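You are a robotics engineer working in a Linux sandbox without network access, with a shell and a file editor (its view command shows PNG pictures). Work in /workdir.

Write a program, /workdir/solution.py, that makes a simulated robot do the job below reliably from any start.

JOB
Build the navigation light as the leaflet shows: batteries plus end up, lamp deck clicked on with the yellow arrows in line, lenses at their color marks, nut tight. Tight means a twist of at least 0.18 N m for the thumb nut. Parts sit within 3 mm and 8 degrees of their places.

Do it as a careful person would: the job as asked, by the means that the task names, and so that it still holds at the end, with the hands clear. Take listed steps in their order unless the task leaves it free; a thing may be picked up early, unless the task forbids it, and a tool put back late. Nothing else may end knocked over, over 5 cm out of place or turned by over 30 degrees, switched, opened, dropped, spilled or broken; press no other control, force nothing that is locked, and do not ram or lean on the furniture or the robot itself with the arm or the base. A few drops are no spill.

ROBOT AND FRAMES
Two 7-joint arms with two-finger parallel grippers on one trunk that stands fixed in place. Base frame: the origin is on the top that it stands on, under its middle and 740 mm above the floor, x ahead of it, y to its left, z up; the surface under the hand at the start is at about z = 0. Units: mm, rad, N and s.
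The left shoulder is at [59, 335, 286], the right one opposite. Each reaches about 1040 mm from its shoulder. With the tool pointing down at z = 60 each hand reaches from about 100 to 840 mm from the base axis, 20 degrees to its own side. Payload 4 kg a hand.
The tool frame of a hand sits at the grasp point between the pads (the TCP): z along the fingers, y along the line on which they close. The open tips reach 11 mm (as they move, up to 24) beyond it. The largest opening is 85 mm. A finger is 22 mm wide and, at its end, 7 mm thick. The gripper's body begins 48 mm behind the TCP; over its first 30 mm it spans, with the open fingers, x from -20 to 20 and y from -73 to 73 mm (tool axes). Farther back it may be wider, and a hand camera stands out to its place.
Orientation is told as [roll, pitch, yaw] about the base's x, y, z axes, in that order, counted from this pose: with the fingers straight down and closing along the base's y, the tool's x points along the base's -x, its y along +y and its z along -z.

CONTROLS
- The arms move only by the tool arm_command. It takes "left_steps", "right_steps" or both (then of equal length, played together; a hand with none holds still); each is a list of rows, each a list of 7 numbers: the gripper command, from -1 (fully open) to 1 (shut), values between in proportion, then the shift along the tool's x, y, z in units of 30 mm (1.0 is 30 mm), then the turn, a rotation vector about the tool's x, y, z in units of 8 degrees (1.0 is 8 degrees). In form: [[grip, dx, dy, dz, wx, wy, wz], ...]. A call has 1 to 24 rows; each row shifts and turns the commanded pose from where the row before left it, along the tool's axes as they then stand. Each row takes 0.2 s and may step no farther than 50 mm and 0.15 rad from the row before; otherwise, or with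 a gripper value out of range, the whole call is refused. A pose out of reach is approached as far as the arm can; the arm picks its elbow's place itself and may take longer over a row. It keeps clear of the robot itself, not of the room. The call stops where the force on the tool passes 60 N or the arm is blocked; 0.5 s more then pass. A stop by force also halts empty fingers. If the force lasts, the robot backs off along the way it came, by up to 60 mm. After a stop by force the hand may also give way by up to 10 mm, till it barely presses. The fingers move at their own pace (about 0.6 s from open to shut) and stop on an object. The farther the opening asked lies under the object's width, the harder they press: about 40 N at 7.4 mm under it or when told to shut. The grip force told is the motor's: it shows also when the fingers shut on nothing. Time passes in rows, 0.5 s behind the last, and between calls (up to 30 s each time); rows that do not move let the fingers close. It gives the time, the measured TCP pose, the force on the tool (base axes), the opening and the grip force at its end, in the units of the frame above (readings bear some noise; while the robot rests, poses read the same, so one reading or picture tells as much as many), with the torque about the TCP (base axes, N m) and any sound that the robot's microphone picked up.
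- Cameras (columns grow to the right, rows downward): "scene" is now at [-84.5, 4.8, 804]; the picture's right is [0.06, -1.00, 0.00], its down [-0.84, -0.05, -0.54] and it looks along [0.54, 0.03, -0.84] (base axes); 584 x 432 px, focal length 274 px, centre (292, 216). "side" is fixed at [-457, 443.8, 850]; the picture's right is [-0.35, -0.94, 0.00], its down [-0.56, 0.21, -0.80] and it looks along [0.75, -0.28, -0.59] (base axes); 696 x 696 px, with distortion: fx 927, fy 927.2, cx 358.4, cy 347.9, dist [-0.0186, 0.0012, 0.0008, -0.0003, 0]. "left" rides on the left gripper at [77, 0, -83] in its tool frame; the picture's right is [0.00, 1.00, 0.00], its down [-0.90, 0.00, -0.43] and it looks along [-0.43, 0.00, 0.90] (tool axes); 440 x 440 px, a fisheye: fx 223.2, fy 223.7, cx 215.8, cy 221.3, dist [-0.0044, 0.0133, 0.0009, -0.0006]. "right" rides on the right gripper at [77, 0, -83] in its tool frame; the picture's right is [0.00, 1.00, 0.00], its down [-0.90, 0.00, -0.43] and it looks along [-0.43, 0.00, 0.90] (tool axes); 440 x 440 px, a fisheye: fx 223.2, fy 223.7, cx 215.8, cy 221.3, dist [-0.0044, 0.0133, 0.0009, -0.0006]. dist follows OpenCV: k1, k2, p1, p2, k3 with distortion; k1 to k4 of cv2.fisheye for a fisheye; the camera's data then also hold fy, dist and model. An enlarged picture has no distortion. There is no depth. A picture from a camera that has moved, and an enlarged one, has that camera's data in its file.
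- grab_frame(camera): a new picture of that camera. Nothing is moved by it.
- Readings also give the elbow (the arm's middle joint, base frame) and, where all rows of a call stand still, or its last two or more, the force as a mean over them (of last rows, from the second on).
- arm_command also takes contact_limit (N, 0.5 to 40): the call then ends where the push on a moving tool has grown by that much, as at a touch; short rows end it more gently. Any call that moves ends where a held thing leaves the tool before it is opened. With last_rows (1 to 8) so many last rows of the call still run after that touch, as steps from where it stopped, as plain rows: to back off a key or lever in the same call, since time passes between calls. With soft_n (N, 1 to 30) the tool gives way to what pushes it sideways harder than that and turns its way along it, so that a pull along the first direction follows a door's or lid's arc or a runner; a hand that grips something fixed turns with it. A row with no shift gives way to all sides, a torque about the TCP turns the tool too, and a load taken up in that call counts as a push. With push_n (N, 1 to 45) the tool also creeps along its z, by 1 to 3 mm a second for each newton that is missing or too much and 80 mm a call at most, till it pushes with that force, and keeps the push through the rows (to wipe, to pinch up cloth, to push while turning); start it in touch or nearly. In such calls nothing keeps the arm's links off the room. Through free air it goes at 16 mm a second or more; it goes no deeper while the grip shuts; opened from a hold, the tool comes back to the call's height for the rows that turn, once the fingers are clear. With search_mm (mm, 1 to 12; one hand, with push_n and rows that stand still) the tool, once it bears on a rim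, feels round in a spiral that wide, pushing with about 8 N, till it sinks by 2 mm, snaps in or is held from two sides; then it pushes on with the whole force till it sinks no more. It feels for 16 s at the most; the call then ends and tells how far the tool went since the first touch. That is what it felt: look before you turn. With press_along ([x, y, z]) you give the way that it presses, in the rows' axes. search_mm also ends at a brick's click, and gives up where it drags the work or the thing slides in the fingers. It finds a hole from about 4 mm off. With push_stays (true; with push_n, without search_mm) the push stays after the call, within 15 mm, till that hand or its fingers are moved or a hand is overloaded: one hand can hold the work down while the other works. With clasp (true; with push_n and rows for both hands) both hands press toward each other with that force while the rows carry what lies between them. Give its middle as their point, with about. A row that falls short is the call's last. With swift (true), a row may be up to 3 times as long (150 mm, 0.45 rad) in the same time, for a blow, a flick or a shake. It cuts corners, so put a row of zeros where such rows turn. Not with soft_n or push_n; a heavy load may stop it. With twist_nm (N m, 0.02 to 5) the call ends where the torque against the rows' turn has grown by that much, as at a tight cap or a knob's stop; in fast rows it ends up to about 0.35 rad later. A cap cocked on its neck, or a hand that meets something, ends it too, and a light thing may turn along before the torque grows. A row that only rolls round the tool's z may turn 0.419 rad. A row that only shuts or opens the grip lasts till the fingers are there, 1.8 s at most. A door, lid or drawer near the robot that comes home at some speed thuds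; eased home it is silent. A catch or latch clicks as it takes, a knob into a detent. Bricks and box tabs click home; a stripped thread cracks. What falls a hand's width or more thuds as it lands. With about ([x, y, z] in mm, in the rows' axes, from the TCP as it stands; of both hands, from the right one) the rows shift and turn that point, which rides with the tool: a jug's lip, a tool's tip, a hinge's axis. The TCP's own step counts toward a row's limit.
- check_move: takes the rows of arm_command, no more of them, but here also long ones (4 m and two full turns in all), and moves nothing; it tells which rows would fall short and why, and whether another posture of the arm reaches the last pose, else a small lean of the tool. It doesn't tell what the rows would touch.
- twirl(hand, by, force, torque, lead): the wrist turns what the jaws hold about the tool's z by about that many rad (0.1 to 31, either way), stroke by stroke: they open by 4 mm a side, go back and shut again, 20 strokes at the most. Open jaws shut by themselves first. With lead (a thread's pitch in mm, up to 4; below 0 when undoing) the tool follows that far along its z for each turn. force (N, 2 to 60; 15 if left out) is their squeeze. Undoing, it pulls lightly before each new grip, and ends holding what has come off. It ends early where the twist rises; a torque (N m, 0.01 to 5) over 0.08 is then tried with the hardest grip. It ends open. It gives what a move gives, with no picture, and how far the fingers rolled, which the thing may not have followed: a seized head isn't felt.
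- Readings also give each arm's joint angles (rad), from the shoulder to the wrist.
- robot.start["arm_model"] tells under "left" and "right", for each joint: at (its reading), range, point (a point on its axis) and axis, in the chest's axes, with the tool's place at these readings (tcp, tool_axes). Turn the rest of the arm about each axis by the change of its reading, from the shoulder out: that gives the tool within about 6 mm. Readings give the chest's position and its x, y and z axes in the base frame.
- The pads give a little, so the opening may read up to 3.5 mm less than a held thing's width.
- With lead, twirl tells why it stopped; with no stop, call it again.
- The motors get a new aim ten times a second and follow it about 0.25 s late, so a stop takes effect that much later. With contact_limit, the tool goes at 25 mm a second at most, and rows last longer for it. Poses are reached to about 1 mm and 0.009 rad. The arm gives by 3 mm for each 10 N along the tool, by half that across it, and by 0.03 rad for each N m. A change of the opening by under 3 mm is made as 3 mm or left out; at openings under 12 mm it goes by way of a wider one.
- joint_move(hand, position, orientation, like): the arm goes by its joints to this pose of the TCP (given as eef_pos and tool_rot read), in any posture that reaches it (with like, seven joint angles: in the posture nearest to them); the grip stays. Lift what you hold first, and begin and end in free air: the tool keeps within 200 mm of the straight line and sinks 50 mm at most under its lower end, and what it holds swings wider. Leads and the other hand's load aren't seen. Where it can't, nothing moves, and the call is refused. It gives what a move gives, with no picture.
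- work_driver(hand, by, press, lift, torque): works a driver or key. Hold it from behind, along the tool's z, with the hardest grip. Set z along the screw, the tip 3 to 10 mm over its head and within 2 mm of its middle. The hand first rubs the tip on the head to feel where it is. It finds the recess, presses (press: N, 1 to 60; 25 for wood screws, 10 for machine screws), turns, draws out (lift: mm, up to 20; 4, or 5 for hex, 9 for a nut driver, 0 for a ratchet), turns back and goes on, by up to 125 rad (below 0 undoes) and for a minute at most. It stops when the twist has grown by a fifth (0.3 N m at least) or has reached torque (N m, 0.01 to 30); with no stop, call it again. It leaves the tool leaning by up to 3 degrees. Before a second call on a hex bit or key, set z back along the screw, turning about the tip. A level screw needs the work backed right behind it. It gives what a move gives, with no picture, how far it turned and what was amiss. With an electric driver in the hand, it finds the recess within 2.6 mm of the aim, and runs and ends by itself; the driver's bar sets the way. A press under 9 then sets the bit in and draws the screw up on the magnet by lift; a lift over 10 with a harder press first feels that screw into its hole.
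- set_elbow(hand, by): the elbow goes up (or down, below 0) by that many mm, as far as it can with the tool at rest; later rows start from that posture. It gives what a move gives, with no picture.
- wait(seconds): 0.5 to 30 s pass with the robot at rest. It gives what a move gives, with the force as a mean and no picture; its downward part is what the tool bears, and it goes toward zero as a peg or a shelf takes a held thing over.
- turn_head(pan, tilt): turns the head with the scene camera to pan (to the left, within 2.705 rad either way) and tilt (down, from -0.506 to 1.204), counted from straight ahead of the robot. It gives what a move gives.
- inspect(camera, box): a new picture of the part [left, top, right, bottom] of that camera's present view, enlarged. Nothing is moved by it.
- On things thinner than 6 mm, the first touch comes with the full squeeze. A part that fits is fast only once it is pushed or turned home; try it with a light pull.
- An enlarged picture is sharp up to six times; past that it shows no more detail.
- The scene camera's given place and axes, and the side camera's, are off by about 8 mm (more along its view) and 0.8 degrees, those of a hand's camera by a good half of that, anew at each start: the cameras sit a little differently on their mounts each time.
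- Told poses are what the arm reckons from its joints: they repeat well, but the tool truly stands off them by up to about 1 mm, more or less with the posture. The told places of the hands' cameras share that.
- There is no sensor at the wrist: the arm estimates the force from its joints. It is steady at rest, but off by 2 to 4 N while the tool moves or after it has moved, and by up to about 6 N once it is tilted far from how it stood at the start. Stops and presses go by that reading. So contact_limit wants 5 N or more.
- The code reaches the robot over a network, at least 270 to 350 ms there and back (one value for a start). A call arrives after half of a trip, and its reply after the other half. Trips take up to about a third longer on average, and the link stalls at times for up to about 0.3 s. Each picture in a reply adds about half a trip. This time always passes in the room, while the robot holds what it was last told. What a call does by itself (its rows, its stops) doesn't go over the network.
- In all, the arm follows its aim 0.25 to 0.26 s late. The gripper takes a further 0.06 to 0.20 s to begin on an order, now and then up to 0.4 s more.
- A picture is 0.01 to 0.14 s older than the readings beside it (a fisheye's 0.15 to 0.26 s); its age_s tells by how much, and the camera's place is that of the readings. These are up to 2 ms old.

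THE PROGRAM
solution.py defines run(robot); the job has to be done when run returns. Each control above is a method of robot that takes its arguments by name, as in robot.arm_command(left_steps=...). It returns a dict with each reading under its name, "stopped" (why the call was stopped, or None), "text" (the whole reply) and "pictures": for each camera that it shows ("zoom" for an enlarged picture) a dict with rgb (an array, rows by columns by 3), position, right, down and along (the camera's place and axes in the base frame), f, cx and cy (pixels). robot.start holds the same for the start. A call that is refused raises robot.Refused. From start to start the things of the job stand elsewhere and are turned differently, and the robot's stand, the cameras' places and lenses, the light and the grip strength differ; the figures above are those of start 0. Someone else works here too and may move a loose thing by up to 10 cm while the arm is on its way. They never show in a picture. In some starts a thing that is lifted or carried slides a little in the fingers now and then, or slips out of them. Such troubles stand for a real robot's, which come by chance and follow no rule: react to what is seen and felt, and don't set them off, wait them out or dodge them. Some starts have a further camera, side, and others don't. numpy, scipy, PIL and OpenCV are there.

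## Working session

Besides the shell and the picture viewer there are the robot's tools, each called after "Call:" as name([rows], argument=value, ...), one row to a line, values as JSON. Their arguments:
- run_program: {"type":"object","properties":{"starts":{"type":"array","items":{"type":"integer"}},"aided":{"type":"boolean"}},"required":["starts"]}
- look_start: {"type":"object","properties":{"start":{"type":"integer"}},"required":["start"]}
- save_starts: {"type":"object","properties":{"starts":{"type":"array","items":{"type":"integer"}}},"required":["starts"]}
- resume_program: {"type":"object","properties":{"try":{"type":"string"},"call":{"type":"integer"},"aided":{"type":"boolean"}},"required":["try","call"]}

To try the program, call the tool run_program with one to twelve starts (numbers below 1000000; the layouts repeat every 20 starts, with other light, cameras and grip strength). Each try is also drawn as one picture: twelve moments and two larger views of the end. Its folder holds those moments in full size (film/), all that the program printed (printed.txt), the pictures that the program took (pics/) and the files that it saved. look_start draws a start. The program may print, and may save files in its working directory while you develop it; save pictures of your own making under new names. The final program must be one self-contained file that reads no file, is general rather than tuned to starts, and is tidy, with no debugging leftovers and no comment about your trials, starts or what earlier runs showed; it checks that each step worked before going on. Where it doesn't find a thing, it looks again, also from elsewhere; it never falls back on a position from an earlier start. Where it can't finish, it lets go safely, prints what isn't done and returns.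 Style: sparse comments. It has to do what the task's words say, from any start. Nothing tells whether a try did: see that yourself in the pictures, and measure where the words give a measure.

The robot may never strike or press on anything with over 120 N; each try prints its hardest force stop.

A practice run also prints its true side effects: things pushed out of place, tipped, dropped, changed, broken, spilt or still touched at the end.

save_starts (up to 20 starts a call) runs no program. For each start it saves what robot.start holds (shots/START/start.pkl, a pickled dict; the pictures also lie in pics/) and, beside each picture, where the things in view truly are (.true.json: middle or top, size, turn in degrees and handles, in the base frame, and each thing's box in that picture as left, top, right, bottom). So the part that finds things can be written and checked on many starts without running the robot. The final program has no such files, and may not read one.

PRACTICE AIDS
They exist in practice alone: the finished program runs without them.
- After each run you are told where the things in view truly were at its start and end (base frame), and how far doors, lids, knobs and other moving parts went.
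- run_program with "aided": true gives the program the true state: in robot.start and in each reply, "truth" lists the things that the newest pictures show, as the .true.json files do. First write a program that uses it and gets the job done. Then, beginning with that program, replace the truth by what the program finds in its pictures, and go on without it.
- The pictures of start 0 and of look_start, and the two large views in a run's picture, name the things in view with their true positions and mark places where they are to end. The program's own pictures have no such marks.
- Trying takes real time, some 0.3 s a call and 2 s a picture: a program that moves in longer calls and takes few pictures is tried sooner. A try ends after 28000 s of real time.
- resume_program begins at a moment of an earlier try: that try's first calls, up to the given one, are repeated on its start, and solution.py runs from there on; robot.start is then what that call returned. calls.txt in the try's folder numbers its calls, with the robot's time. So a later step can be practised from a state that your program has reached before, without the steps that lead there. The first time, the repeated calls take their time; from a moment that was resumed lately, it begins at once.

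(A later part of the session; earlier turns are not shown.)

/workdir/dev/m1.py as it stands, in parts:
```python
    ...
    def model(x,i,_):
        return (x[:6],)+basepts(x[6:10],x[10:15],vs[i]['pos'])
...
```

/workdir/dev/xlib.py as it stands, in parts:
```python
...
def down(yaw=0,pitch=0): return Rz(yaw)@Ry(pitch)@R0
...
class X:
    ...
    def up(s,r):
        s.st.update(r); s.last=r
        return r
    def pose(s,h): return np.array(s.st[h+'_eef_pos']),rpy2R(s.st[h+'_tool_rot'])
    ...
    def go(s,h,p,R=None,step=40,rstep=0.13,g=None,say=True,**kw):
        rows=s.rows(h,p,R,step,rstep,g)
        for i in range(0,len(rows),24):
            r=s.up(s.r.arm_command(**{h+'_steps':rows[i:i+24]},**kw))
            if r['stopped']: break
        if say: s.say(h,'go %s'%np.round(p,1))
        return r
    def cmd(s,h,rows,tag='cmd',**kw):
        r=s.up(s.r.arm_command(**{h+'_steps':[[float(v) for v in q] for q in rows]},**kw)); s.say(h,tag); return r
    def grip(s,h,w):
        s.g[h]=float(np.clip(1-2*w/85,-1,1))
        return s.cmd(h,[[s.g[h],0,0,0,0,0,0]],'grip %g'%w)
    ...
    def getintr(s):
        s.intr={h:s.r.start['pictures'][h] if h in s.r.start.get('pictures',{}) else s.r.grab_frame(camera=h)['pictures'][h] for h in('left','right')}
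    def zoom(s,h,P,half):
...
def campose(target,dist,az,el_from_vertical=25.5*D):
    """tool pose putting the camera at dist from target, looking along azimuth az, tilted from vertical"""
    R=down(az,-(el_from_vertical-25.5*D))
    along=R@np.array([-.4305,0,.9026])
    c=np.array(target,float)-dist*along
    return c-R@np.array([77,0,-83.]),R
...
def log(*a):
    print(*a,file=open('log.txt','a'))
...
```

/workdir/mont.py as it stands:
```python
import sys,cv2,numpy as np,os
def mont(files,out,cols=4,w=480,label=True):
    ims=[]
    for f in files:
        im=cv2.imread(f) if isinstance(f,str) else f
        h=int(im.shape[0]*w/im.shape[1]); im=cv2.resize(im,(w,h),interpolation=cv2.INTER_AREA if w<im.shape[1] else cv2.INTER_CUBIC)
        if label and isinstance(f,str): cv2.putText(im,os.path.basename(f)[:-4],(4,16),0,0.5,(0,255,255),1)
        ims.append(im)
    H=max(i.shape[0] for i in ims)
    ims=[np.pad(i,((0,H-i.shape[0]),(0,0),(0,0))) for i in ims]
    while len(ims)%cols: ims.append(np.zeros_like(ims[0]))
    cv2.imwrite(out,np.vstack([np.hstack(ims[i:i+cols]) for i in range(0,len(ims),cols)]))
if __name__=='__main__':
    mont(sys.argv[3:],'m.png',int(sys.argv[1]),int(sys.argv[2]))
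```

View /workdir/m.png

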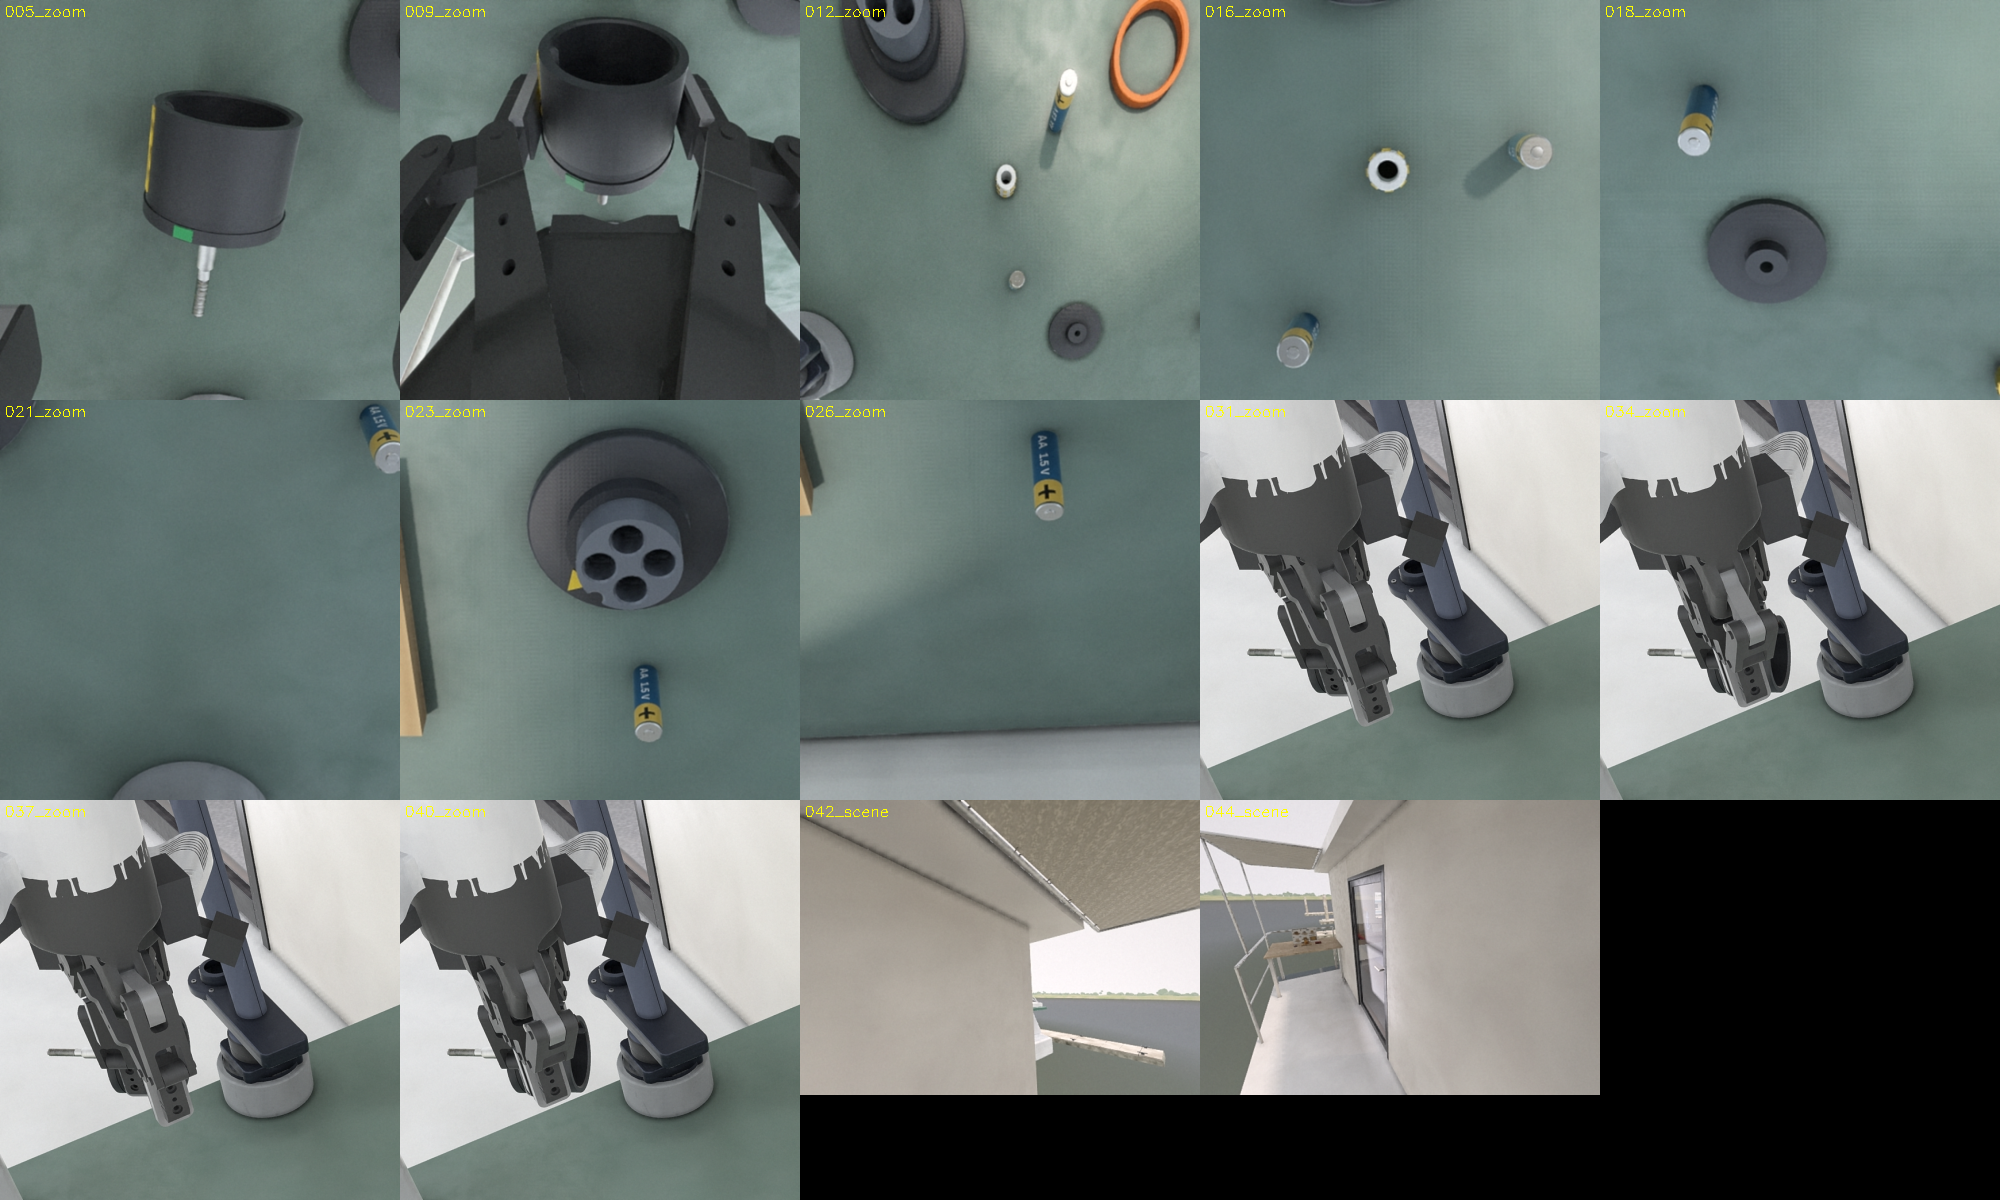

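```bash
cd /workdir; cat > dev/x6.py <<'EOF'
def run(robot):
    x=X(robot); x.getintr(); h='right'
    import builtins
    say=x.say; x.say=lambda *a:None
    x.jq('left',[330,330,400],down(0))
    p=np.array([350,-120,150.]);R=down(0)
    x.jq(h,p,R)
    def seq(name,rows):
        out=[]
        for r in rows:
            x.cmd(h,[[-1,*(np.array(r[:3])/30),*(np.array(r[3:] or [0,0,0])/8/D)]]); a,b=x.pose(h); out.append(np.r_[a-p,1000*np.array(x.st[h+'_tool_rot'])])
        log(name); log(np.array2string(np.round(np.array(out).T,1),max_line_width=250,suppress_small=True))
    seq('x .25',[[-.25,0,0]]*10+[[.25,0,0]]*10)
    seq('y .25',[[0,.25,0]]*8+[[0,-.25,0]]*8)
    seq('z 3',[[0,0,3]]*12)
    x.grip(h,0)
    x.go(h,[350,-120,40],R)
    x.say=say
    x.go(h,[350,-120,15],R,step=2,contact_limit=6)
    x.up(robot.wait(seconds=.5)); x.say(h,'wait')
    x.cmd(h,[[1,0,0,0,0,0,0]]*4,'push10',push_n=10)
    x.cmd(h,[[1,0,0,0,0,0,0]]*8,'push20',push_n=20)
    x.up(robot.wait(seconds=.5)); x.say(h,'wait')
    x.cmd(h,[[1,0,0,-10/30,0,0,0]],'up10')
    x.go(h,[350,-120,200],R)
    for yaw in (0,-90):
        x.jq(h,[330,-170,130],down(yaw*D))
        pp,RR=campose([330,-170,230],330,-90*D,80*D)
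        if yaw==0: x.jq('left',pp,RR,q3=.5) or x.jq('left',pp,RR,q3=-.5) or x.jq('left',pp,RR,q3=1)
        for w in (85,14):
            x.grip(h,w); x.zoom('left',[330,-170,230],95)
EOF
cat dev/xlib.py dev/x6.py > solution.py
```

```text
(no output)
```

Call:
run_program(starts=[2], aided=true)

```text
start 2: the program ran to its end; ended at 107 s after 70 calls; force stops 0; side effects: none; picture: runs/008_start2/film.png
truly, at the start (base frame, mm): light base middle [284.0, 115.0, 22.0], turned -40.0 degrees; battery middle [271.0, 216.0, 25.0], turned -79.0 degrees; battery middle [543.0, 392.0, 25.0], turned -130.0 degrees; battery middle [360.0, -2.0, 25.0], turned -171.0 degrees; battery middle [255.0, -87.0, 25.0], turned 13.0 degrees; seal ring middle [444.0, -13.0, 4.0], turned 73.0 degrees; lamp ring middle [296.0, -11.0, 10.0], turned -86.0 degrees; lens segment middle [496.0, 74.0, 18.0], turned 127.0 degrees; lens segment middle [530.0, 224.0, 18.0], turned 38.0 degrees; lens segment middle [490.0, 291.0, 18.0], turned -69.0 degrees; lid middle [285.0, -175.0, 8.0], turned 19.0 degrees; lamp deck middle [167.0, -182.0, 32.0], turned -36.0 degrees; thumb nut middle [426.0, -258.0, 8.0], turned -48.0 degrees; cell block middle [420.0, 168.0, 9.0], turned -90.0 degrees; navigation light leaflet middle [651.0, -92.0, 133.0], turned -92.0 degrees
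truly, at the end (base frame, mm): light base middle [284.0, 115.0, 22.0], turned -40.0 degrees; battery middle [271.0, 216.0, 25.0], turned -79.0 degrees; battery middle [543.0, 392.0, 25.0], turned -130.0 degrees; battery middle [360.0, -2.0, 25.0], turned -171.0 degrees; battery middle [255.0, -87.0, 25.0], turned 13.0 degrees; seal ring middle [444.0, -13.0, 4.0], turned 73.0 degrees; lamp ring middle [296.0, -11.0, 10.0], turned -86.0 degrees; lens segment middle [496.0, 74.0, 18.0], turned 127.0 degrees; lens segment middle [530.0, 224.0, 18.0], turned 38.0 degrees; lens segment middle [490.0, 291.0, 18.0], turned -69.0 degrees; lid middle [285.0, -175.0, 8.0], turned 19.0 degrees; lamp deck middle [167.0, -182.0, 32.0], turned -36.0 degrees; thumb nut middle [426.0, -258.0, 8.0], turned -48.0 degrees; navigation light leaflet middle [651.0, -92.0, 133.0], turned -92.0 degrees; cell block middle [420.0, 168.0, 9.0], turned -90.0 degrees
```

```bash
cd /workdir; d=$(ls -d runs/* | tail -1); cat $d/log.txt | cut -c1-330; python3 mont.py 4 480 $d/pics/*zoom.png
```

```text
x .25
[[ 0.4  0.4  0.4  0.4  1.4  1.3  1.3  1.3  1.3  1.9  1.7  1.7  1.7  1.7  0.7  0.8  0.7  0.8  0.8 -0.4]
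 [ 0.3  0.3  0.3  0.3  0.5  0.5  0.5  0.5  0.5  0.1  0.1  0.1  0.1  0.1 -0.1 -0.1 -0.1 -0.1 -0.1 -0.1]
 [ 0.   0.1  0.   0.1  0.2  0.1  0.1  0.1  0.1  0.1  0.1  0.1  0.1  0.1 -0.1 -0.1 -0.1 -0.1 -0.1 -0.1]
 [-2.  -2.  -2.  -2.  -2.  -2.  -2.  -2.  -2.  -2.  -2.  -2.  -2.  -2.  -2.  -2.  -2.  -2.  -2.  -2. ]
 [ 4.   4.   4.   4.   4.   4.   4.   4.   4.   4.   4.   4.   4.   4.   4.   4.   4.   4.   4.   4. ]
 [ 3.   3.   3.   3.   3.   3.   3.   3.   3.   2.   3.   3.   3.   3.   3.   3.   3.   3.   3.   3. ]]
y .25
[[-0.3 -0.3 -0.3 -0.3 -0.3 -0.3 -0.3 -0.3 -0.3 -0.3 -0.3 -0.3 -0.3 -0.3 -0.3 -0.2]
 [-0.1 -0.1 -0.1  1.   0.9  0.9  0.9  0.9  0.9  0.9  0.9  0.9  0.9  0.9  0.   0. ]
 [-0.1 -0.1 -0.1 -0.2 -0.2 -0.2 -0.2 -0.2 -0.2 -0.2 -0.2 -0.2 -0.2 -0.2 -0.1 -0.1]
 [-2.  -2.  -2.  -2.  -2.  -2.  -2.  -2.  -2.  -2.  -2.  -2.  -2.  -2.  -2.  -2. ]
 [ 4.   4.   4.   4.   4.   4.   4.   4.   4.   4.   4.   4.   4.   4.   4.   4. ]
 [ 3.   3.   3.   3.   3.   3.   3.   3.   3.   3.   3.   3.   3.   3.   3.   3. ]]
z 3
[[ -0.5  -0.5  -0.2  -0.2  -0.3  -0.1  -0.3  -0.4   0.2   0.2   0.4   0.3]
 [ -0.2   0.    0.    0.    0.1   0.3   0.1   0.2   0.6  -0.4  -0.1   0. ]
 [ -3.5  -6.4  -9.3 -12.3 -15.6 -18.2 -21.2 -24.3 -27.3 -30.  -32.7 -36. ]
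 [ -2.   -2.   -2.   -2.   -2.   -2.   -2.   -2.   -2.   -2.   -2.   -2. ]
 [  6.    6.    4.    6.    6.    4.    6.    6.    4.    4.    6.    4. ]
 [  3.    3.    3.    3.    3.    3.    3.    3.    3.    3.    3.    3. ]]
[73.9] r go [ 350 -120   15]: p[349.8, -119.7, 24.0] r[-0.002, -0.001, -0.003] F[-1.1, -1.2, 1.8] T[-0.02, -0.12, 0.33] w0.0 gf31.2 stopped in row 11 (right hand): the force on the tool changed by as much as was asked; the commanded pose now lies on the row's line, as far along as the tool got stopped in row 11 (right hand): the
[75.2] r wait: p[350.0, -119.5, 24.0] r[-0.002, -0.003, -0.003] F[-0.7, -0.9, 1.0] T[-0.03, -0.1, 0.33] w0.0 gf30.7  
[76.8] r push10: p[350.0, -119.5, 24.0] r[-0.002, -0.001, -0.003] F[-2.3, -2.0, 10.9] T[-0.07, -0.01, 0.33] w0.0 gf31.5  
[79.2] r push20: p[350.0, -119.5, 23.9] r[-0.002, -0.001, -0.003] F[-3.6, -3.1, 18.5] T[-0.07, 0.03, 0.34] w0.0 gf31.7  
[80.5] r wait: p[350.0, -119.5, 23.9] r[-0.002, -0.001, -0.003] F[-3.5, -3.2, 18.3] T[-0.05, 0.04, 0.32] w0.0 gf30.3  
[81.5] r up10: p[350.2, -119.3, 27.2] r[-0.002, -0.003, -0.003] F[0.9, 0.5, -0.2] T[-0.32, 0.07, 0.12] w0.0 gf30.9  
[83.3] r go [ 350 -120  200]: p[349.1, -121.9, 200.2] r[0.007, -0.004, -0.003] F[1.0, 0.8, -0.7] T[-0.4, 0.13, 0.2] w0.0 gf31.0  
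[85.2] r jm: p[329.8, -170.3, 129.2] r[-0.002, 0.0, -0.003] F[1.5, 1.3, 0.9] T[-0.35, 0.4, 0.12] w0.0 gf30.7  
[92.4] l jm: p[329.7, 42.5, 302.0] r[-0.002, -0.948, -1.566] F[-1.8, 0.2, 0.4] T[0.11, -0.34, 0.52] w85.3 gf0.1  
[94.2] r grip 85: p[330.1, -170.0, 129.5] r[-0.002, 0.0, -0.003] F[1.3, 1.3, 1.0] T[-0.34, 0.38, 0.12] w85.3 gf0.1  
[96.2] r grip 14: p[330.1, -170.0, 129.4] r[-0.002, 0.0, -0.003] F[1.5, 1.2, 0.9] T[-0.33, 0.4, 0.12] w13.6 gf0.0  
[102.2] r jm: p[330.0, -170.0, 129.4] r[-0.002, -0.002, -1.572] F[0.1, 0.1, 0.4] T[-0.15, 0.2, -0.01] w13.6 gf0.1  
[103.8] r grip 85: p[330.0, -170.1, 129.3] r[-0.002, -0.002, -1.572] F[0.3, 0.2, 0.3] T[-0.16, 0.24, 0.0] w85.3 gf0.0  
[105.9] r grip 14: p[330.0, -170.1, 129.3] r[-0.002, -0.002, -1.572] F[0.2, 0.3, 0.3] T[-0.17, 0.22, 0.0] w13.9 gf0.2  
```

View /workdir/m.png

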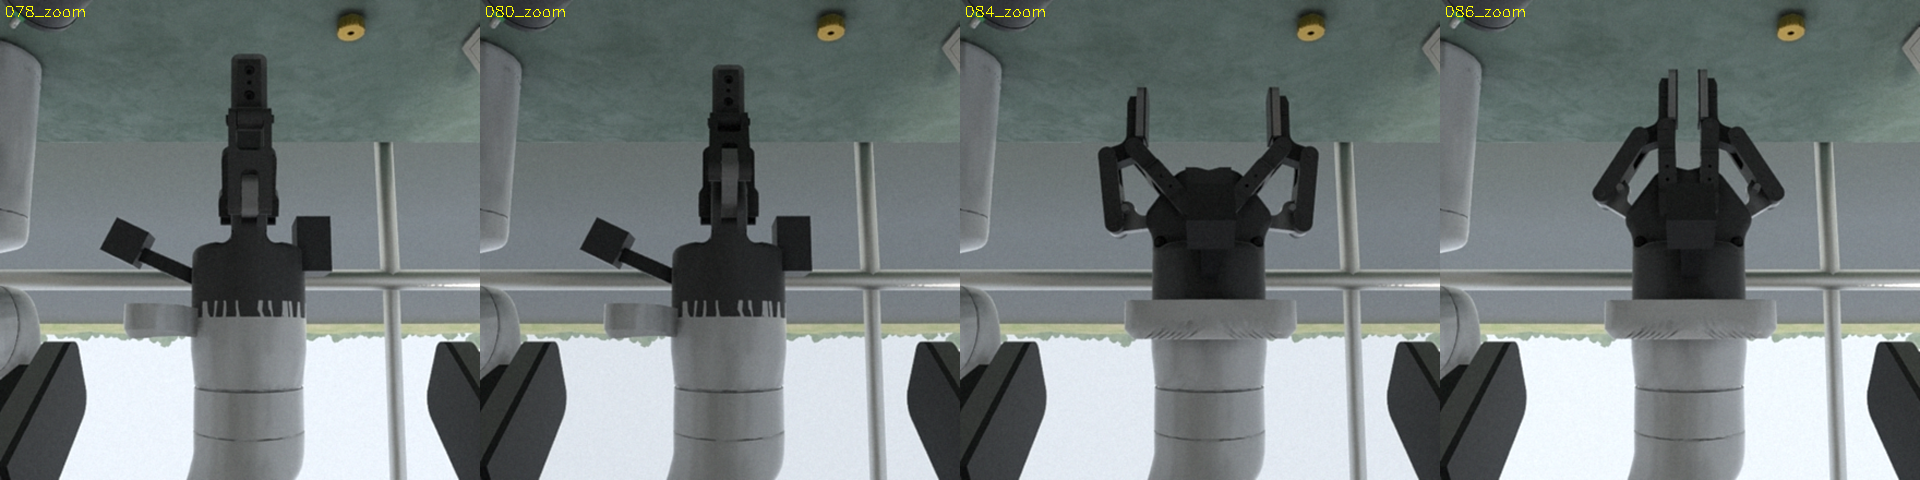

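```bash
mkdir -p /workdir/src; cd /workdir; cat > src/a_base.py <<'EOF'
"""Builds the navigation light: batteries, seal ring, lamp deck, lamp ring, lenses, lid, thumb nut.

Lengths are in mm and angles in rad. Poses are 4 x 4 matrices in the base frame.
"""
import cv2
import numpy as np
from scipy.optimize import least_squares
from scipy.spatial.transform import Rotation

HANDS = ("left", "right")
OTHER = {"left": "right", "right": "left"}
DEG = np.pi / 180
UP = np.array([0.0, 0.0, 1.0])


class Setback(Exception):
    """A step did not work; it may be tried again."""


def shift(x=0.0, y=0.0, z=0.0):
    pose = np.eye(4)
    pose[:3, 3] = x, y, z
    return pose


def turn(x=0.0, y=0.0, z=0.0):
    pose = np.eye(4)
    pose[:3, :3] = Rotation.from_rotvec([x, y, z]).as_matrix()
    return pose


def inverse(pose):
    return np.linalg.inv(pose)


def apply(pose, points):
    return np.asarray(points, float) @ pose[:3, :3].T + pose[:3, 3]


def unit(v):
    return v / np.maximum(np.linalg.norm(v, axis=-1, keepdims=True), 1e-9)


def wrap(angle):
    return (angle + np.pi) % (2 * np.pi) - np.pi


def heading(v):
    return np.arctan2(v[1], v[0])


def tilt(pose):
    return np.arccos(np.clip(pose[2, 2], -1, 1))


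def difference(a, b):
    """Distance and angle between two poses."""
    return np.linalg.norm(a[:3, 3] - b[:3, 3]), Rotation.from_matrix(a[:3, :3].T @ b[:3, :3]).magnitude()


def circle(count):
    return np.arange(count) * 2 * np.pi / count


DOWN = turn(y=np.pi)

EOF
cat > src/b_arm.py <<'EOF'

# ---------------------------------------------------------------- arms and free space

def tip_reach(opening):
    """How far the fingertips stand beyond the TCP at this opening."""
    sine = 0.649 - (85 - opening) / 114.3
    return min(24.0, 11 + 57.15 * (np.sqrt(1 - sine ** 2) - 0.761))


def hand_balls(opening):
    """The hand as balls (x, y, z, radius) in the tool frame."""
    tip, half = tip_reach(opening), opening / 2
    balls = [(0, 0, z, 39) for z in (-115, -155, -195, -235, -275)] + [(81, 0, -90, 20), (-52, 0, -93, 22)]
    for side in (-1, 1):
        knuckle, link = np.array([half + 14, tip - 47]), np.array([49 + opening / 10, -58])
        balls += [(62, 25 * side, -143, 24), (0, 18 * side, -69, 21), (0, side * link[0], link[1], 16),
                  (0, side * knuckle[0], knuckle[1], 14),
                  (0, side * (knuckle[0] + link[0]) / 2, (knuckle[1] + link[1]) / 2, 15)]
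        balls += [(x, side * (half + 3.3), tip - 3.5, 3.5) for x in (-7, 0, 7)]
        balls += [(x, side * (half + 6.5), tip - z, 6.5) for x in (-4.5, 4.5) for z in (13, 23, 33)]
    return np.array(balls, float)


def trunk_balls():
    foot = [(0, 0, 25, 52), (0, 0, 65, 45), (50, 0, 100, 30), (10, 0, 100, 34), (-55, 0, 100, 38)]
    pole = [(-160 * s, 0, 100 + 650 * s, 27) for s in np.linspace(0.05, 1, 17)]
    return np.array(foot + pole + [(-130, 0, 800, 85)], float)


class Arm:
    """Kinematics of one arm, for many postures at once."""

    def __init__(self, model, chest):
        self.at = np.array(model["at"])
        self.low, self.high = np.array(model["range"]).T
        self.points = np.array(model["point"]) + chest
        self.axes = unit(np.array(model["axis"]))
        self.tool = shift(*(np.array(model["tcp"]) + chest))
        self.tool[:3, :3] = Rotation.from_matrix(np.array(model["tool_axes"]).T).as_matrix()
        self.column = np.array([(*self.points[0, :2], z, 50) for z in (30, 100, 170, 230)])

    def chain(self, q):
        """Joint points, joint axes and tool pose."""
        rot, pos = np.tile(np.eye(3), (len(q), 1, 1)), np.zeros((len(q), 3))
        points, axes = [], []
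        for i, (point, axis) in enumerate(zip(self.points, self.axes)):
            points.append(rot @ point + pos)
            axes.append(rot @ axis)
            cross = np.cross(np.eye(3), axis)
            angle = (q[:, i] - self.at[i])[:, None, None]
            rot = rot @ (np.eye(3) + np.sin(angle) * cross + (1 - np.cos(angle)) * (cross @ cross))
            pos = points[-1] - rot @ point
        tool = np.tile(np.eye(4), (len(q), 1, 1))
        tool[:, :3, :3], tool[:, :3, 3] = rot, pos
        return np.stack(points, 1), np.stack(axes, 1), tool @ self.tool

    def seed(self, poses, swivel):
        wrist = poses[:, :3, 3] - 310 * poses[:, :3, 2] - self.points[1]
        q = np.tile([0, 0.4, 0, 1.7, 0, 1.0, 0], (len(poses), 1))
        q[:, 2] = swivel
        q[:, 0] = np.arctan2(wrist[:, 1], wrist[:, 0]) * self.axes[0, 2] + 0.8 * q[:, 2]
        axes = np.swapaxes(self.chain(q)[2][:, :3, :3], 1, 2) @ poses[:, :3, :3]
        roll = np.arctan2(axes[:, 1, 0] - axes[:, 0, 1], axes[:, 0, 0] + axes[:, 1, 1])
        q[:, 6] = roll * np.sign(self.axes[6] @ self.tool[:3, 2])
        return q

    def solve(self, poses, seeds):
        """Postures for these poses, with the third joint as seeded, and their distance from the joints' ends."""
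        q, error = seeds.copy(), np.ones(len(seeds))
        for _ in range(30):
            busy = error > 2e-4
            if not busy.any():
                break
            points, axes, tool = self.chain(q[busy])
            spin = Rotation.from_matrix(poses[busy, :3, :3] @ np.swapaxes(tool[:, :3, :3], 1, 2)).as_rotvec()
            miss = np.c_[(poses[busy, :3, 3] - tool[:, :3, 3]) / 300, spin]
            error[busy] = np.linalg.norm(miss, axis=1)
            jacobian = np.concatenate([np.cross(axes, tool[:, None, :3, 3] - points) / 300, axes], 2)
            jacobian[:, 2] = 0
            normal = np.swapaxes(jacobian, 1, 2) @ jacobian + 1e-3 * np.eye(6)
            step = (jacobian @ np.linalg.solve(normal, miss[..., None]))[..., 0]
            q[busy] += step / np.maximum(1, np.abs(step).max(1, keepdims=True) / 0.5)
        q = wrap(q)
        slack = np.minimum(q - self.low, self.high - q)
        slack[:, 3] = np.minimum(slack[:, 3], q[:, 3] - 0.25)
        return q, np.where(error < 2e-3, slack.min(1), -1)

    def balls(self, q, hand):
        """Ball centres and radii: eight for the shoulder and upper arm, then the rest, the hand last."""
        points, axes, tool = self.chain(q)
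        shoulder, elbow, wrist = points[:, 1], points[:, 3], points[:, 5]
        links = [(shoulder + s * axes[:, 1], 52) for s in (-28, 28)]
        links += [(shoulder + s * (elbow - shoulder), 48) for s in np.linspace(0.15, 0.85, 6)]
        links += [(elbow + s * axes[:, 3], 52) for s in (-28, 28)]
        links += [(elbow + s * (wrist - elbow), 43) for s in (0.2, 0.4, 0.6, 0.8)]
        links += [(wrist + s * axes[:, 5], 42) for s in (-20, 20)]
        in_hand = np.einsum("nij,mj->nmi", tool[:, :3, :3], hand[:, :3]) + tool[:, None, :3, 3]
        centres = np.concatenate([np.stack([c for c, _ in links], 1), in_hand], 1)
        return centres, np.r_[[r for _, r in links], hand[:, 3]]


def ball_gap(centres, radii, others, other_radii):
    apart = np.linalg.norm(centres[:, :, None] - others[..., None, :, :], axis=3)
    return (apart - radii[:, None] - other_radii).min((1, 2))


class Room:
    """What the arms have to keep clear of, apart from the parts."""

    def __init__(self):
        self.low = np.array([-130.0, -445.0])
        self.high = np.array([620.0, 445.0])
        self.leaflet = None
        self.trunk = trunk_balls()

    def admit(self, place):
        """The table goes on for a good hand's width round every part."""
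        self.low = np.minimum(self.low, place[:2] - 115)
        self.high = np.maximum(self.high, place[:2] + 115)

    def gap(self, centres, radii):
        border = np.minimum(centres[..., :2] - self.low, self.high - centres[..., :2])
        border[..., 0] += np.maximum(centres[..., 2] - 400, 0)
        gap = border.min(2) + 15
        if self.leaflet is None:
            gap = np.minimum(gap, np.hypot(np.maximum(280 - centres[..., 0], 0), np.maximum(centres[..., 2] - 270, 0)))
        else:
            x, y, z = np.moveaxis(apply(inverse(self.leaflet), centres), 2, 0)
            across = np.maximum.reduce([0.892 * x + 0.453 * z, z - 265, -195 - x])
            gap = np.minimum(gap, np.hypot(np.maximum(across, 0), np.maximum(np.abs(y) - 210, 0)))
        return (gap - radii).min(1)

EOF
cat > dev/x7.py <<'EOF'
def run(robot):
    st=robot.start
    arms={h:Arm(st['arm_model'][h],np.array(st['chest position'])) for h in HANDS}
    rows={h+'_steps':[[-1,0,0,-(430-st[h+'_eef_pos'][2])/30/5,0,0,0]]*5 for h in HANDS}
    r=robot.arm_command(**rows)
    for h in HANDS:
        q=np.array([0,-.1,0,1.15,0,1.3,np.clip(r[h+'_joint angles'][6],-2.2,2.2)])
        T=arms[h].chain(q[None])[2][0]
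        robot.joint_move(hand=h,position=T[:3,3].tolist(),orientation=Rotation.from_matrix((T@DOWN)[:3,:3]).as_euler('xyz').tolist(),like=q.tolist())
    robot.turn_head(pan=0,tilt=1.1)
    p=robot.grab_frame(camera='scene')['pictures']['scene']
    for x in (170,540):
        for y in (-330,0,330):
            d=np.array([x,y,0])-p['position']; z=d@p['along']
            u,v=p['cx']+p['f']*(d@p['right'])/z,p['cy']+p['f']*(d@p['down'])/z
            hw=p['f']*310/z; hh=hw*432/584
            robot.inspect(camera='scene',box=[int(u-hw),int(v-hh),int(u+hw),int(v+hh)])
    import json; json.dump(st['truth'],open('truth.json','w'))
EOF
cat src/a_base.py src/b_arm.py dev/x7.py > solution.py
```

```text
(no output)
```

Call:
run_program(starts=[20,21,22,23,24,25], aided=true)

```text
start 20: the program ran to its end; ended at 17 s after 11 calls; force stops 0; side effects: none; picture: runs/009_start20/film.png
truly, at the start (base frame, mm): light base middle [557.0, 161.0, 22.0], turned 114.0 degrees; battery middle [396.0, 3.0, 25.0], turned -11.0 degrees; battery middle [756.0, -30.0, 25.0], turned 156.0 degrees; battery middle [524.0, 7.0, 25.0], turned 29.0 degrees; battery middle [686.0, 19.0, 25.0], turned 74.0 degrees; seal ring middle [701.0, 159.0, 4.0], turned -117.0 degrees; lamp ring middle [362.0, 139.0, 10.0], turned 105.0 degrees; lens segment middle [755.0, -111.0, 18.0], turned -101.0 degrees; lens segment middle [554.0, -134.0, 18.0], turned -154.0 degrees; lens segment middle [627.0, -164.0, 18.0], turned -112.0 degrees; lid middle [466.0, -116.0, 8.0], turned 13.0 degrees; lamp deck middle [223.0, 103.0, 32.0], turned 115.0 degrees; thumb nut middle [235.0, -69.0, 8.0], turned 94.0 degrees; navigation light leaflet middle [479.0, -318.0,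 133.0], turned 178.0 degrees; cell block middle [618.0, -70.0, 9.0], turned -180.0 degrees
truly, at the end (base frame, mm): light base middle [557.0, 161.0, 22.0], turned 114.0 degrees; battery middle [396.0, 3.0, 25.0], turned -11.0 degrees; battery middle [756.0, -30.0, 25.0], turned 156.0 degrees; battery middle [524.0, 7.0, 25.0], turned 29.0 degrees; battery middle [686.0, 19.0, 25.0], turned 74.0 degrees; seal ring middle [701.0, 159.0, 4.0], turned -117.0 degrees; lamp ring middle [362.0, 139.0, 10.0], turned 105.0 degrees; lens segment middle [755.0, -111.0, 18.0], turned -101.0 degrees; lens segment middle [554.0, -134.0, 18.0], turned -154.0 degrees; lens segment middle [627.0, -164.0, 18.0], turned -112.0 degrees; lid middle [466.0, -116.0, 8.0], turned 13.0 degrees; lamp deck middle [223.0, 103.0, 32.0], turned 115.0 degrees; thumb nut middle [235.0, -69.0, 8.0], turned 94.0 degrees

start 21: the program ran to its end; ended at 13 s after 11 calls; force stops 0; side effects: none; picture: runs/009_start21/film.png
truly, at the start (base frame, mm): light base middle [123.0, 55.0, 22.0], turned 2.0 degrees; battery middle [280.0, 10.0, 25.0], turned -66.0 degrees; battery middle [171.0, 257.0, 25.0], turned 42.0 degrees; battery middle [430.0, 40.0, 25.0], turned 90.0 degrees; battery middle [231.0, 430.0, 25.0], turned -85.0 degrees; seal ring middle [306.0, -70.0, 4.0], turned -85.0 degrees; lamp ring middle [433.0, 81.0, 10.0], turned 122.0 degrees; lens segment middle [317.0, 80.0, 18.0], turned -129.0 degrees; lens segment middle [245.0, 178.0, 18.0], turned 68.0 degrees; lens segment middle [334.0, 388.0, 18.0], turned -56.0 degrees; lid middle [71.0, -221.0, 8.0], turned 92.0 degrees; lamp deck middle [168.0, -109.0, 32.0], turned 136.0 degrees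; thumb nut middle [317.0, -144.0, 8.0], turned 42.0 degrees; navigation light leaflet middle [580.0, 107.0, 133.0], turned -92.0 degrees; cell block middle [320.0, 218.0, 9.0], turned -90.0 degrees
truly, at the end (base frame, mm): light base middle [123.0, 55.0, 22.0], turned 2.0 degrees; battery middle [280.0, 10.0, 25.0], turned -66.0 degrees; battery middle [171.0, 257.0, 25.0], turned 42.0 degrees; battery middle [430.0, 40.0, 25.0], turned 90.0 degrees; battery middle [231.0, 430.0, 25.0], turned -85.0 degrees; seal ring middle [306.0, -70.0, 4.0], turned -85.0 degrees; lamp ring middle [433.0, 81.0, 10.0], turned 122.0 degrees; lens segment middle [317.0, 80.0, 18.0], turned -129.0 degrees; lens segment middle [245.0, 178.0, 18.0], turned 68.0 degrees; lens segment middle [334.0, 388.0, 18.0], turned -56.0 degrees; lid middle [71.0, -221.0, 8.0], turned 92.0 degrees; lamp deck middle [168.0, -109.0, 32.0], turned 136.0 degrees; thumb nut middle [317.0, -144.0, 8.0], turned 42.0 degrees

start 22: the program ran to its end; ended at 13 s after 11 calls; force stops 0; side effects: none; picture: runs/009_start22/film.png
truly, at the start (base frame, mm): light base middle [284.0, 115.0, 22.0], turned -40.0 degrees; battery middle [272.0, 216.0, 25.0], turned -79.0 degrees; battery middle [544.0, 392.0, 25.0], turned -130.0 degrees; battery middle [360.0, -2.0, 25.0], turned -171.0 degrees; battery middle [255.0, -87.0, 25.0], turned 13.0 degrees; seal ring middle [444.0, -13.0, 4.0], turned 73.0 degrees; lamp ring middle [296.0, -11.0, 10.0], turned -86.0 degrees; lens segment middle [496.0, 73.0, 18.0], turned 127.0 degrees; lens segment middle [530.0, 223.0, 18.0], turned 37.0 degrees; lens segment middle [490.0, 291.0, 18.0], turned -69.0 degrees; lid middle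 [285.0, -175.0, 8.0], turned 19.0 degrees; lamp deck middle [167.0, -182.0, 32.0], turned -36.0 degrees; thumb nut middle [426.0, -258.0, 8.0], turned -48.0 degrees; navigation light leaflet middle [651.0, -92.0, 133.0], turned -92.0 degrees; cell block middle [420.0, 168.0, 9.0], turned -90.0 degrees
truly, at the end (base frame, mm): light base middle [284.0, 115.0, 22.0], turned -40.0 degrees; battery middle [272.0, 216.0, 25.0], turned -79.0 degrees; battery middle [544.0, 392.0, 25.0], turned -130.0 degrees; battery middle [360.0, -2.0, 25.0], turned -171.0 degrees; battery middle [255.0, -87.0, 25.0], turned 13.0 degrees; seal ring middle [444.0, -13.0, 4.0], turned 73.0 degrees; lamp ring middle [296.0, -11.0, 10.0], turned -86.0 degrees; lens segment middle [496.0, 73.0, 18.0], turned 127.0 degrees; lens segment middle [530.0, 223.0, 18.0], turned 37.0 degrees; lens segment middle [490.0, 291.0, 18.0], turned -69.0 degrees; lid middle [285.0, -175.0, 8.0], turned 19.0 degrees; lamp deck middle [167.0, -182.0, 32.0], turned -36.0 degrees; thumb nut middle [426.0, -258.0, 8.0], turned -48.0 degrees

start 23: the program ran to its end; ended at 13 s after 11 calls; force stops 0; side effects: none; picture: runs/009_start23/film.png
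truly, at the start (base frame, mm): light base middle [147.0, 126.0, 22.0], turned 9.0 degrees; battery middle [235.0, 95.0, 25.0], turned -178.0 degrees; battery middle [257.0, 195.0, 25.0], turned 89.0 degrees; battery middle [226.0, 261.0, 25.0], turned 170.0 degrees; battery middle [233.0, 145.0, 25.0], turned -115.0 degrees; seal ring middle [197.0, 399.0, 4.0], turned -7.0 degrees; lamp ring middle [59.0, -144.0, 10.0], turned -42.0 degrees; lens segment middle [356.0, 47.0, 18.0], turned -166.0 degrees; lens segment middle [307.0, 2.0, 18.0], turned -159.0 degrees; lens segment middle [479.0, 305.0, 18.0], turned -46.0 degrees; lid middle [267.0, -257.0, 8.0], turned 149.0 degrees; lamp deck middle [169.0, -98.0, 32.0], turned 5.0 degrees; thumb nut middle [353.0, -110.0, 8.0], turned 14.0 degrees; navigation light leaflet middle [567.0, 7.0, 133.0], turned -89.0 degrees; cell block middle [320.0, 218.0, 9.0], turned -90.0 degrees
truly, at the end (base frame, mm): light base middle [147.0, 126.0, 22.0], turned 9.0 degrees; battery middle [235.0, 95.0, 25.0], turned -178.0 degrees; battery middle [257.0, 195.0, 25.0], turned 89.0 degrees; battery middle [226.0, 261.0, 25.0], turned 170.0 degrees; battery middle [233.0, 145.0, 25.0], turned -115.0 degrees; seal ring middle [197.0, 399.0, 4.0], turned -7.0 degrees; lamp ring middle [59.0, -144.0, 10.0], turned -42.0 degrees; lens segment middle [356.0, 47.0, 18.0], turned -166.0 degrees; lens segment middle [307.0, 2.0, 18.0], turned -159.0 degrees; lens segment middle [479.0, 305.0, 18.0], turned -46.0 degrees; lid middle [267.0, -257.0, 8.0], turned 149.0 degrees; lamp deck middle [169.0, -98.0, 32.0], turned 5.0 degrees; thumb nut middle [353.0, -110.0, 8.0], turned 14.0 degrees

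start 24: the program ran to its end; ended at 14 s after 11 calls; force stops 0; side effects: none; picture: runs/009_start24/film.png
truly, at the start (base frame, mm): light base middle [340.0, 55.0, 22.0], turned 86.0 degrees; battery middle [307.0, 413.0, 25.0], turned 79.0 degrees; battery middle [299.0, -45.0, 25.0], turned -102.0 degrees; battery middle [212.0, 102.0, 25.0], turned 0.0 degrees; battery middle [280.0, 344.0, 25.0], turned 154.0 degrees; seal ring middle [280.0, 248.0, 4.0], turned -101.0 degrees; lamp ring middle [249.0, 24.0, 10.0], turned 172.0 degrees; lens segment middle [418.0, 350.0, 18.0], turned -30.0 degrees; lens segment middle [205.0, 321.0, 18.0], turned 39.0 degrees; lens segment middle [137.0, 177.0, 18.0], turned 118.0 degrees; lid middle [320.0, -268.0, 8.0], turned 70.0 degrees; lamp deck middle [199.0, -94.0, 32.0], turned -140.0 degrees; thumb nut middle [390.0, -152.0, 8.0], turned 98.0 degrees; navigation light leaflet middle [599.0, 165.0, 133.0], turned -90.0 degrees; cell block middle [370.0, 218.0, 9.0], turned -90.0 degrees
truly, at the end (base frame, mm): light base middle [340.0, 55.0, 22.0], turned 86.0 degrees; battery middle [307.0, 413.0, 25.0], turned 79.0 degrees; battery middle [299.0, -45.0, 25.0], turned -102.0 degrees; battery middle [212.0, 102.0, 25.0], turned 0.0 degrees; battery middle [280.0, 344.0, 25.0], turned 154.0 degrees; seal ring middle [280.0, 248.0, 4.0], turned -101.0 degrees; lamp ring middle [249.0, 24.0, 10.0], turned 172.0 degrees; lens segment middle [418.0, 350.0, 18.0], turned -30.0 degrees; lens segment middle [205.0, 321.0, 18.0], turned 39.0 degrees; lens segment middle [137.0, 177.0, 18.0], turned 118.0 degrees; lid middle [320.0, -268.0, 8.0], turned 70.0 degrees; lamp deck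 middle [199.0, -94.0, 32.0], turned -140.0 degrees; thumb nut middle [390.0, -152.0, 8.0], turned 98.0 degrees

start 25: the program ran to its end; ended at 15 s after 11 calls; force stops 0; side effects: none; picture: runs/009_start25/film.png
truly, at the start (base frame, mm): light base middle [211.0, -99.0, 22.0], turned 93.0 degrees; battery middle [205.0, 169.0, 25.0], turned 127.0 degrees; battery middle [276.0, 224.0, 25.0], turned -7.0 degrees; battery middle [118.0, 120.0, 25.0], turned -132.0 degrees; battery middle [330.0, -3.0, 25.0], turned -17.0 degrees; seal ring middle [54.0, -154.0, 4.0], turned 176.0 degrees; lamp ring middle [312.0, -381.0, 10.0], turned 69.0 degrees; lens segment middle [110.0, 50.0, 18.0], turned -61.0 degrees; lens segment middle [307.0, -159.0, 18.0], turned 64.0 degrees; lens segment middle [193.0, 2.0, 18.0], turned 85.0 degrees; lid middle [203.0, -370.0, 8.0], turned 157.0 degrees; lamp deck middle [182.0, -206.0, 32.0], turned 164.0 degrees; thumb nut middle [225.0, -491.0, 8.0], turned -144.0 degrees; navigation light leaflet middle [470.0, -178.0, 133.0], turned -88.0 degrees; cell block middle [270.0, 68.0, 9.0], turned -90.0 degrees
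truly, at the end (base frame, mm): light base middle [211.0, -99.0, 22.0], turned 93.0 degrees; battery middle [205.0, 169.0, 25.0], turned 127.0 degrees; battery middle [276.0, 224.0, 25.0], turned -7.0 degrees; battery middle [118.0, 120.0, 25.0], turned -132.0 degrees; battery middle [330.0, -3.0, 25.0], turned -17.0 degrees; seal ring middle [54.0, -154.0, 4.0], turned 176.0 degrees; lamp ring middle [312.0, -381.0, 10.0], turned 69.0 degrees; lens segment middle [110.0, 50.0, 18.0], turned -61.0 degrees; lens segment middle [307.0, -159.0, 18.0], turned 64.0 degrees; lens segment middle [193.0, 2.0, 18.0], turned 85.0 degrees; lid middle [203.0, -370.0, 8.0], turned 157.0 degrees; lamp deck middle [182.0, -206.0, 32.0], turned 164.0 degrees; thumb nut middle [225.0, -491.0, 8.0], turned -144.0 degrees
```

```bash
cd /workdir; ls runs; python3 mont.py 4 490 runs/*start21/pics/*zoom.png $(ls runs/*start21/pics/*scene.png | tail -1) $(ls runs/*start25/pics/*scene.png | tail -1)
```

```text
002_start2
003_start2
004_start2
005_start2
006_start2
007_start2
008_start2
009_start20
009_start21
009_start22
009_start23
009_start24
009_start25
```

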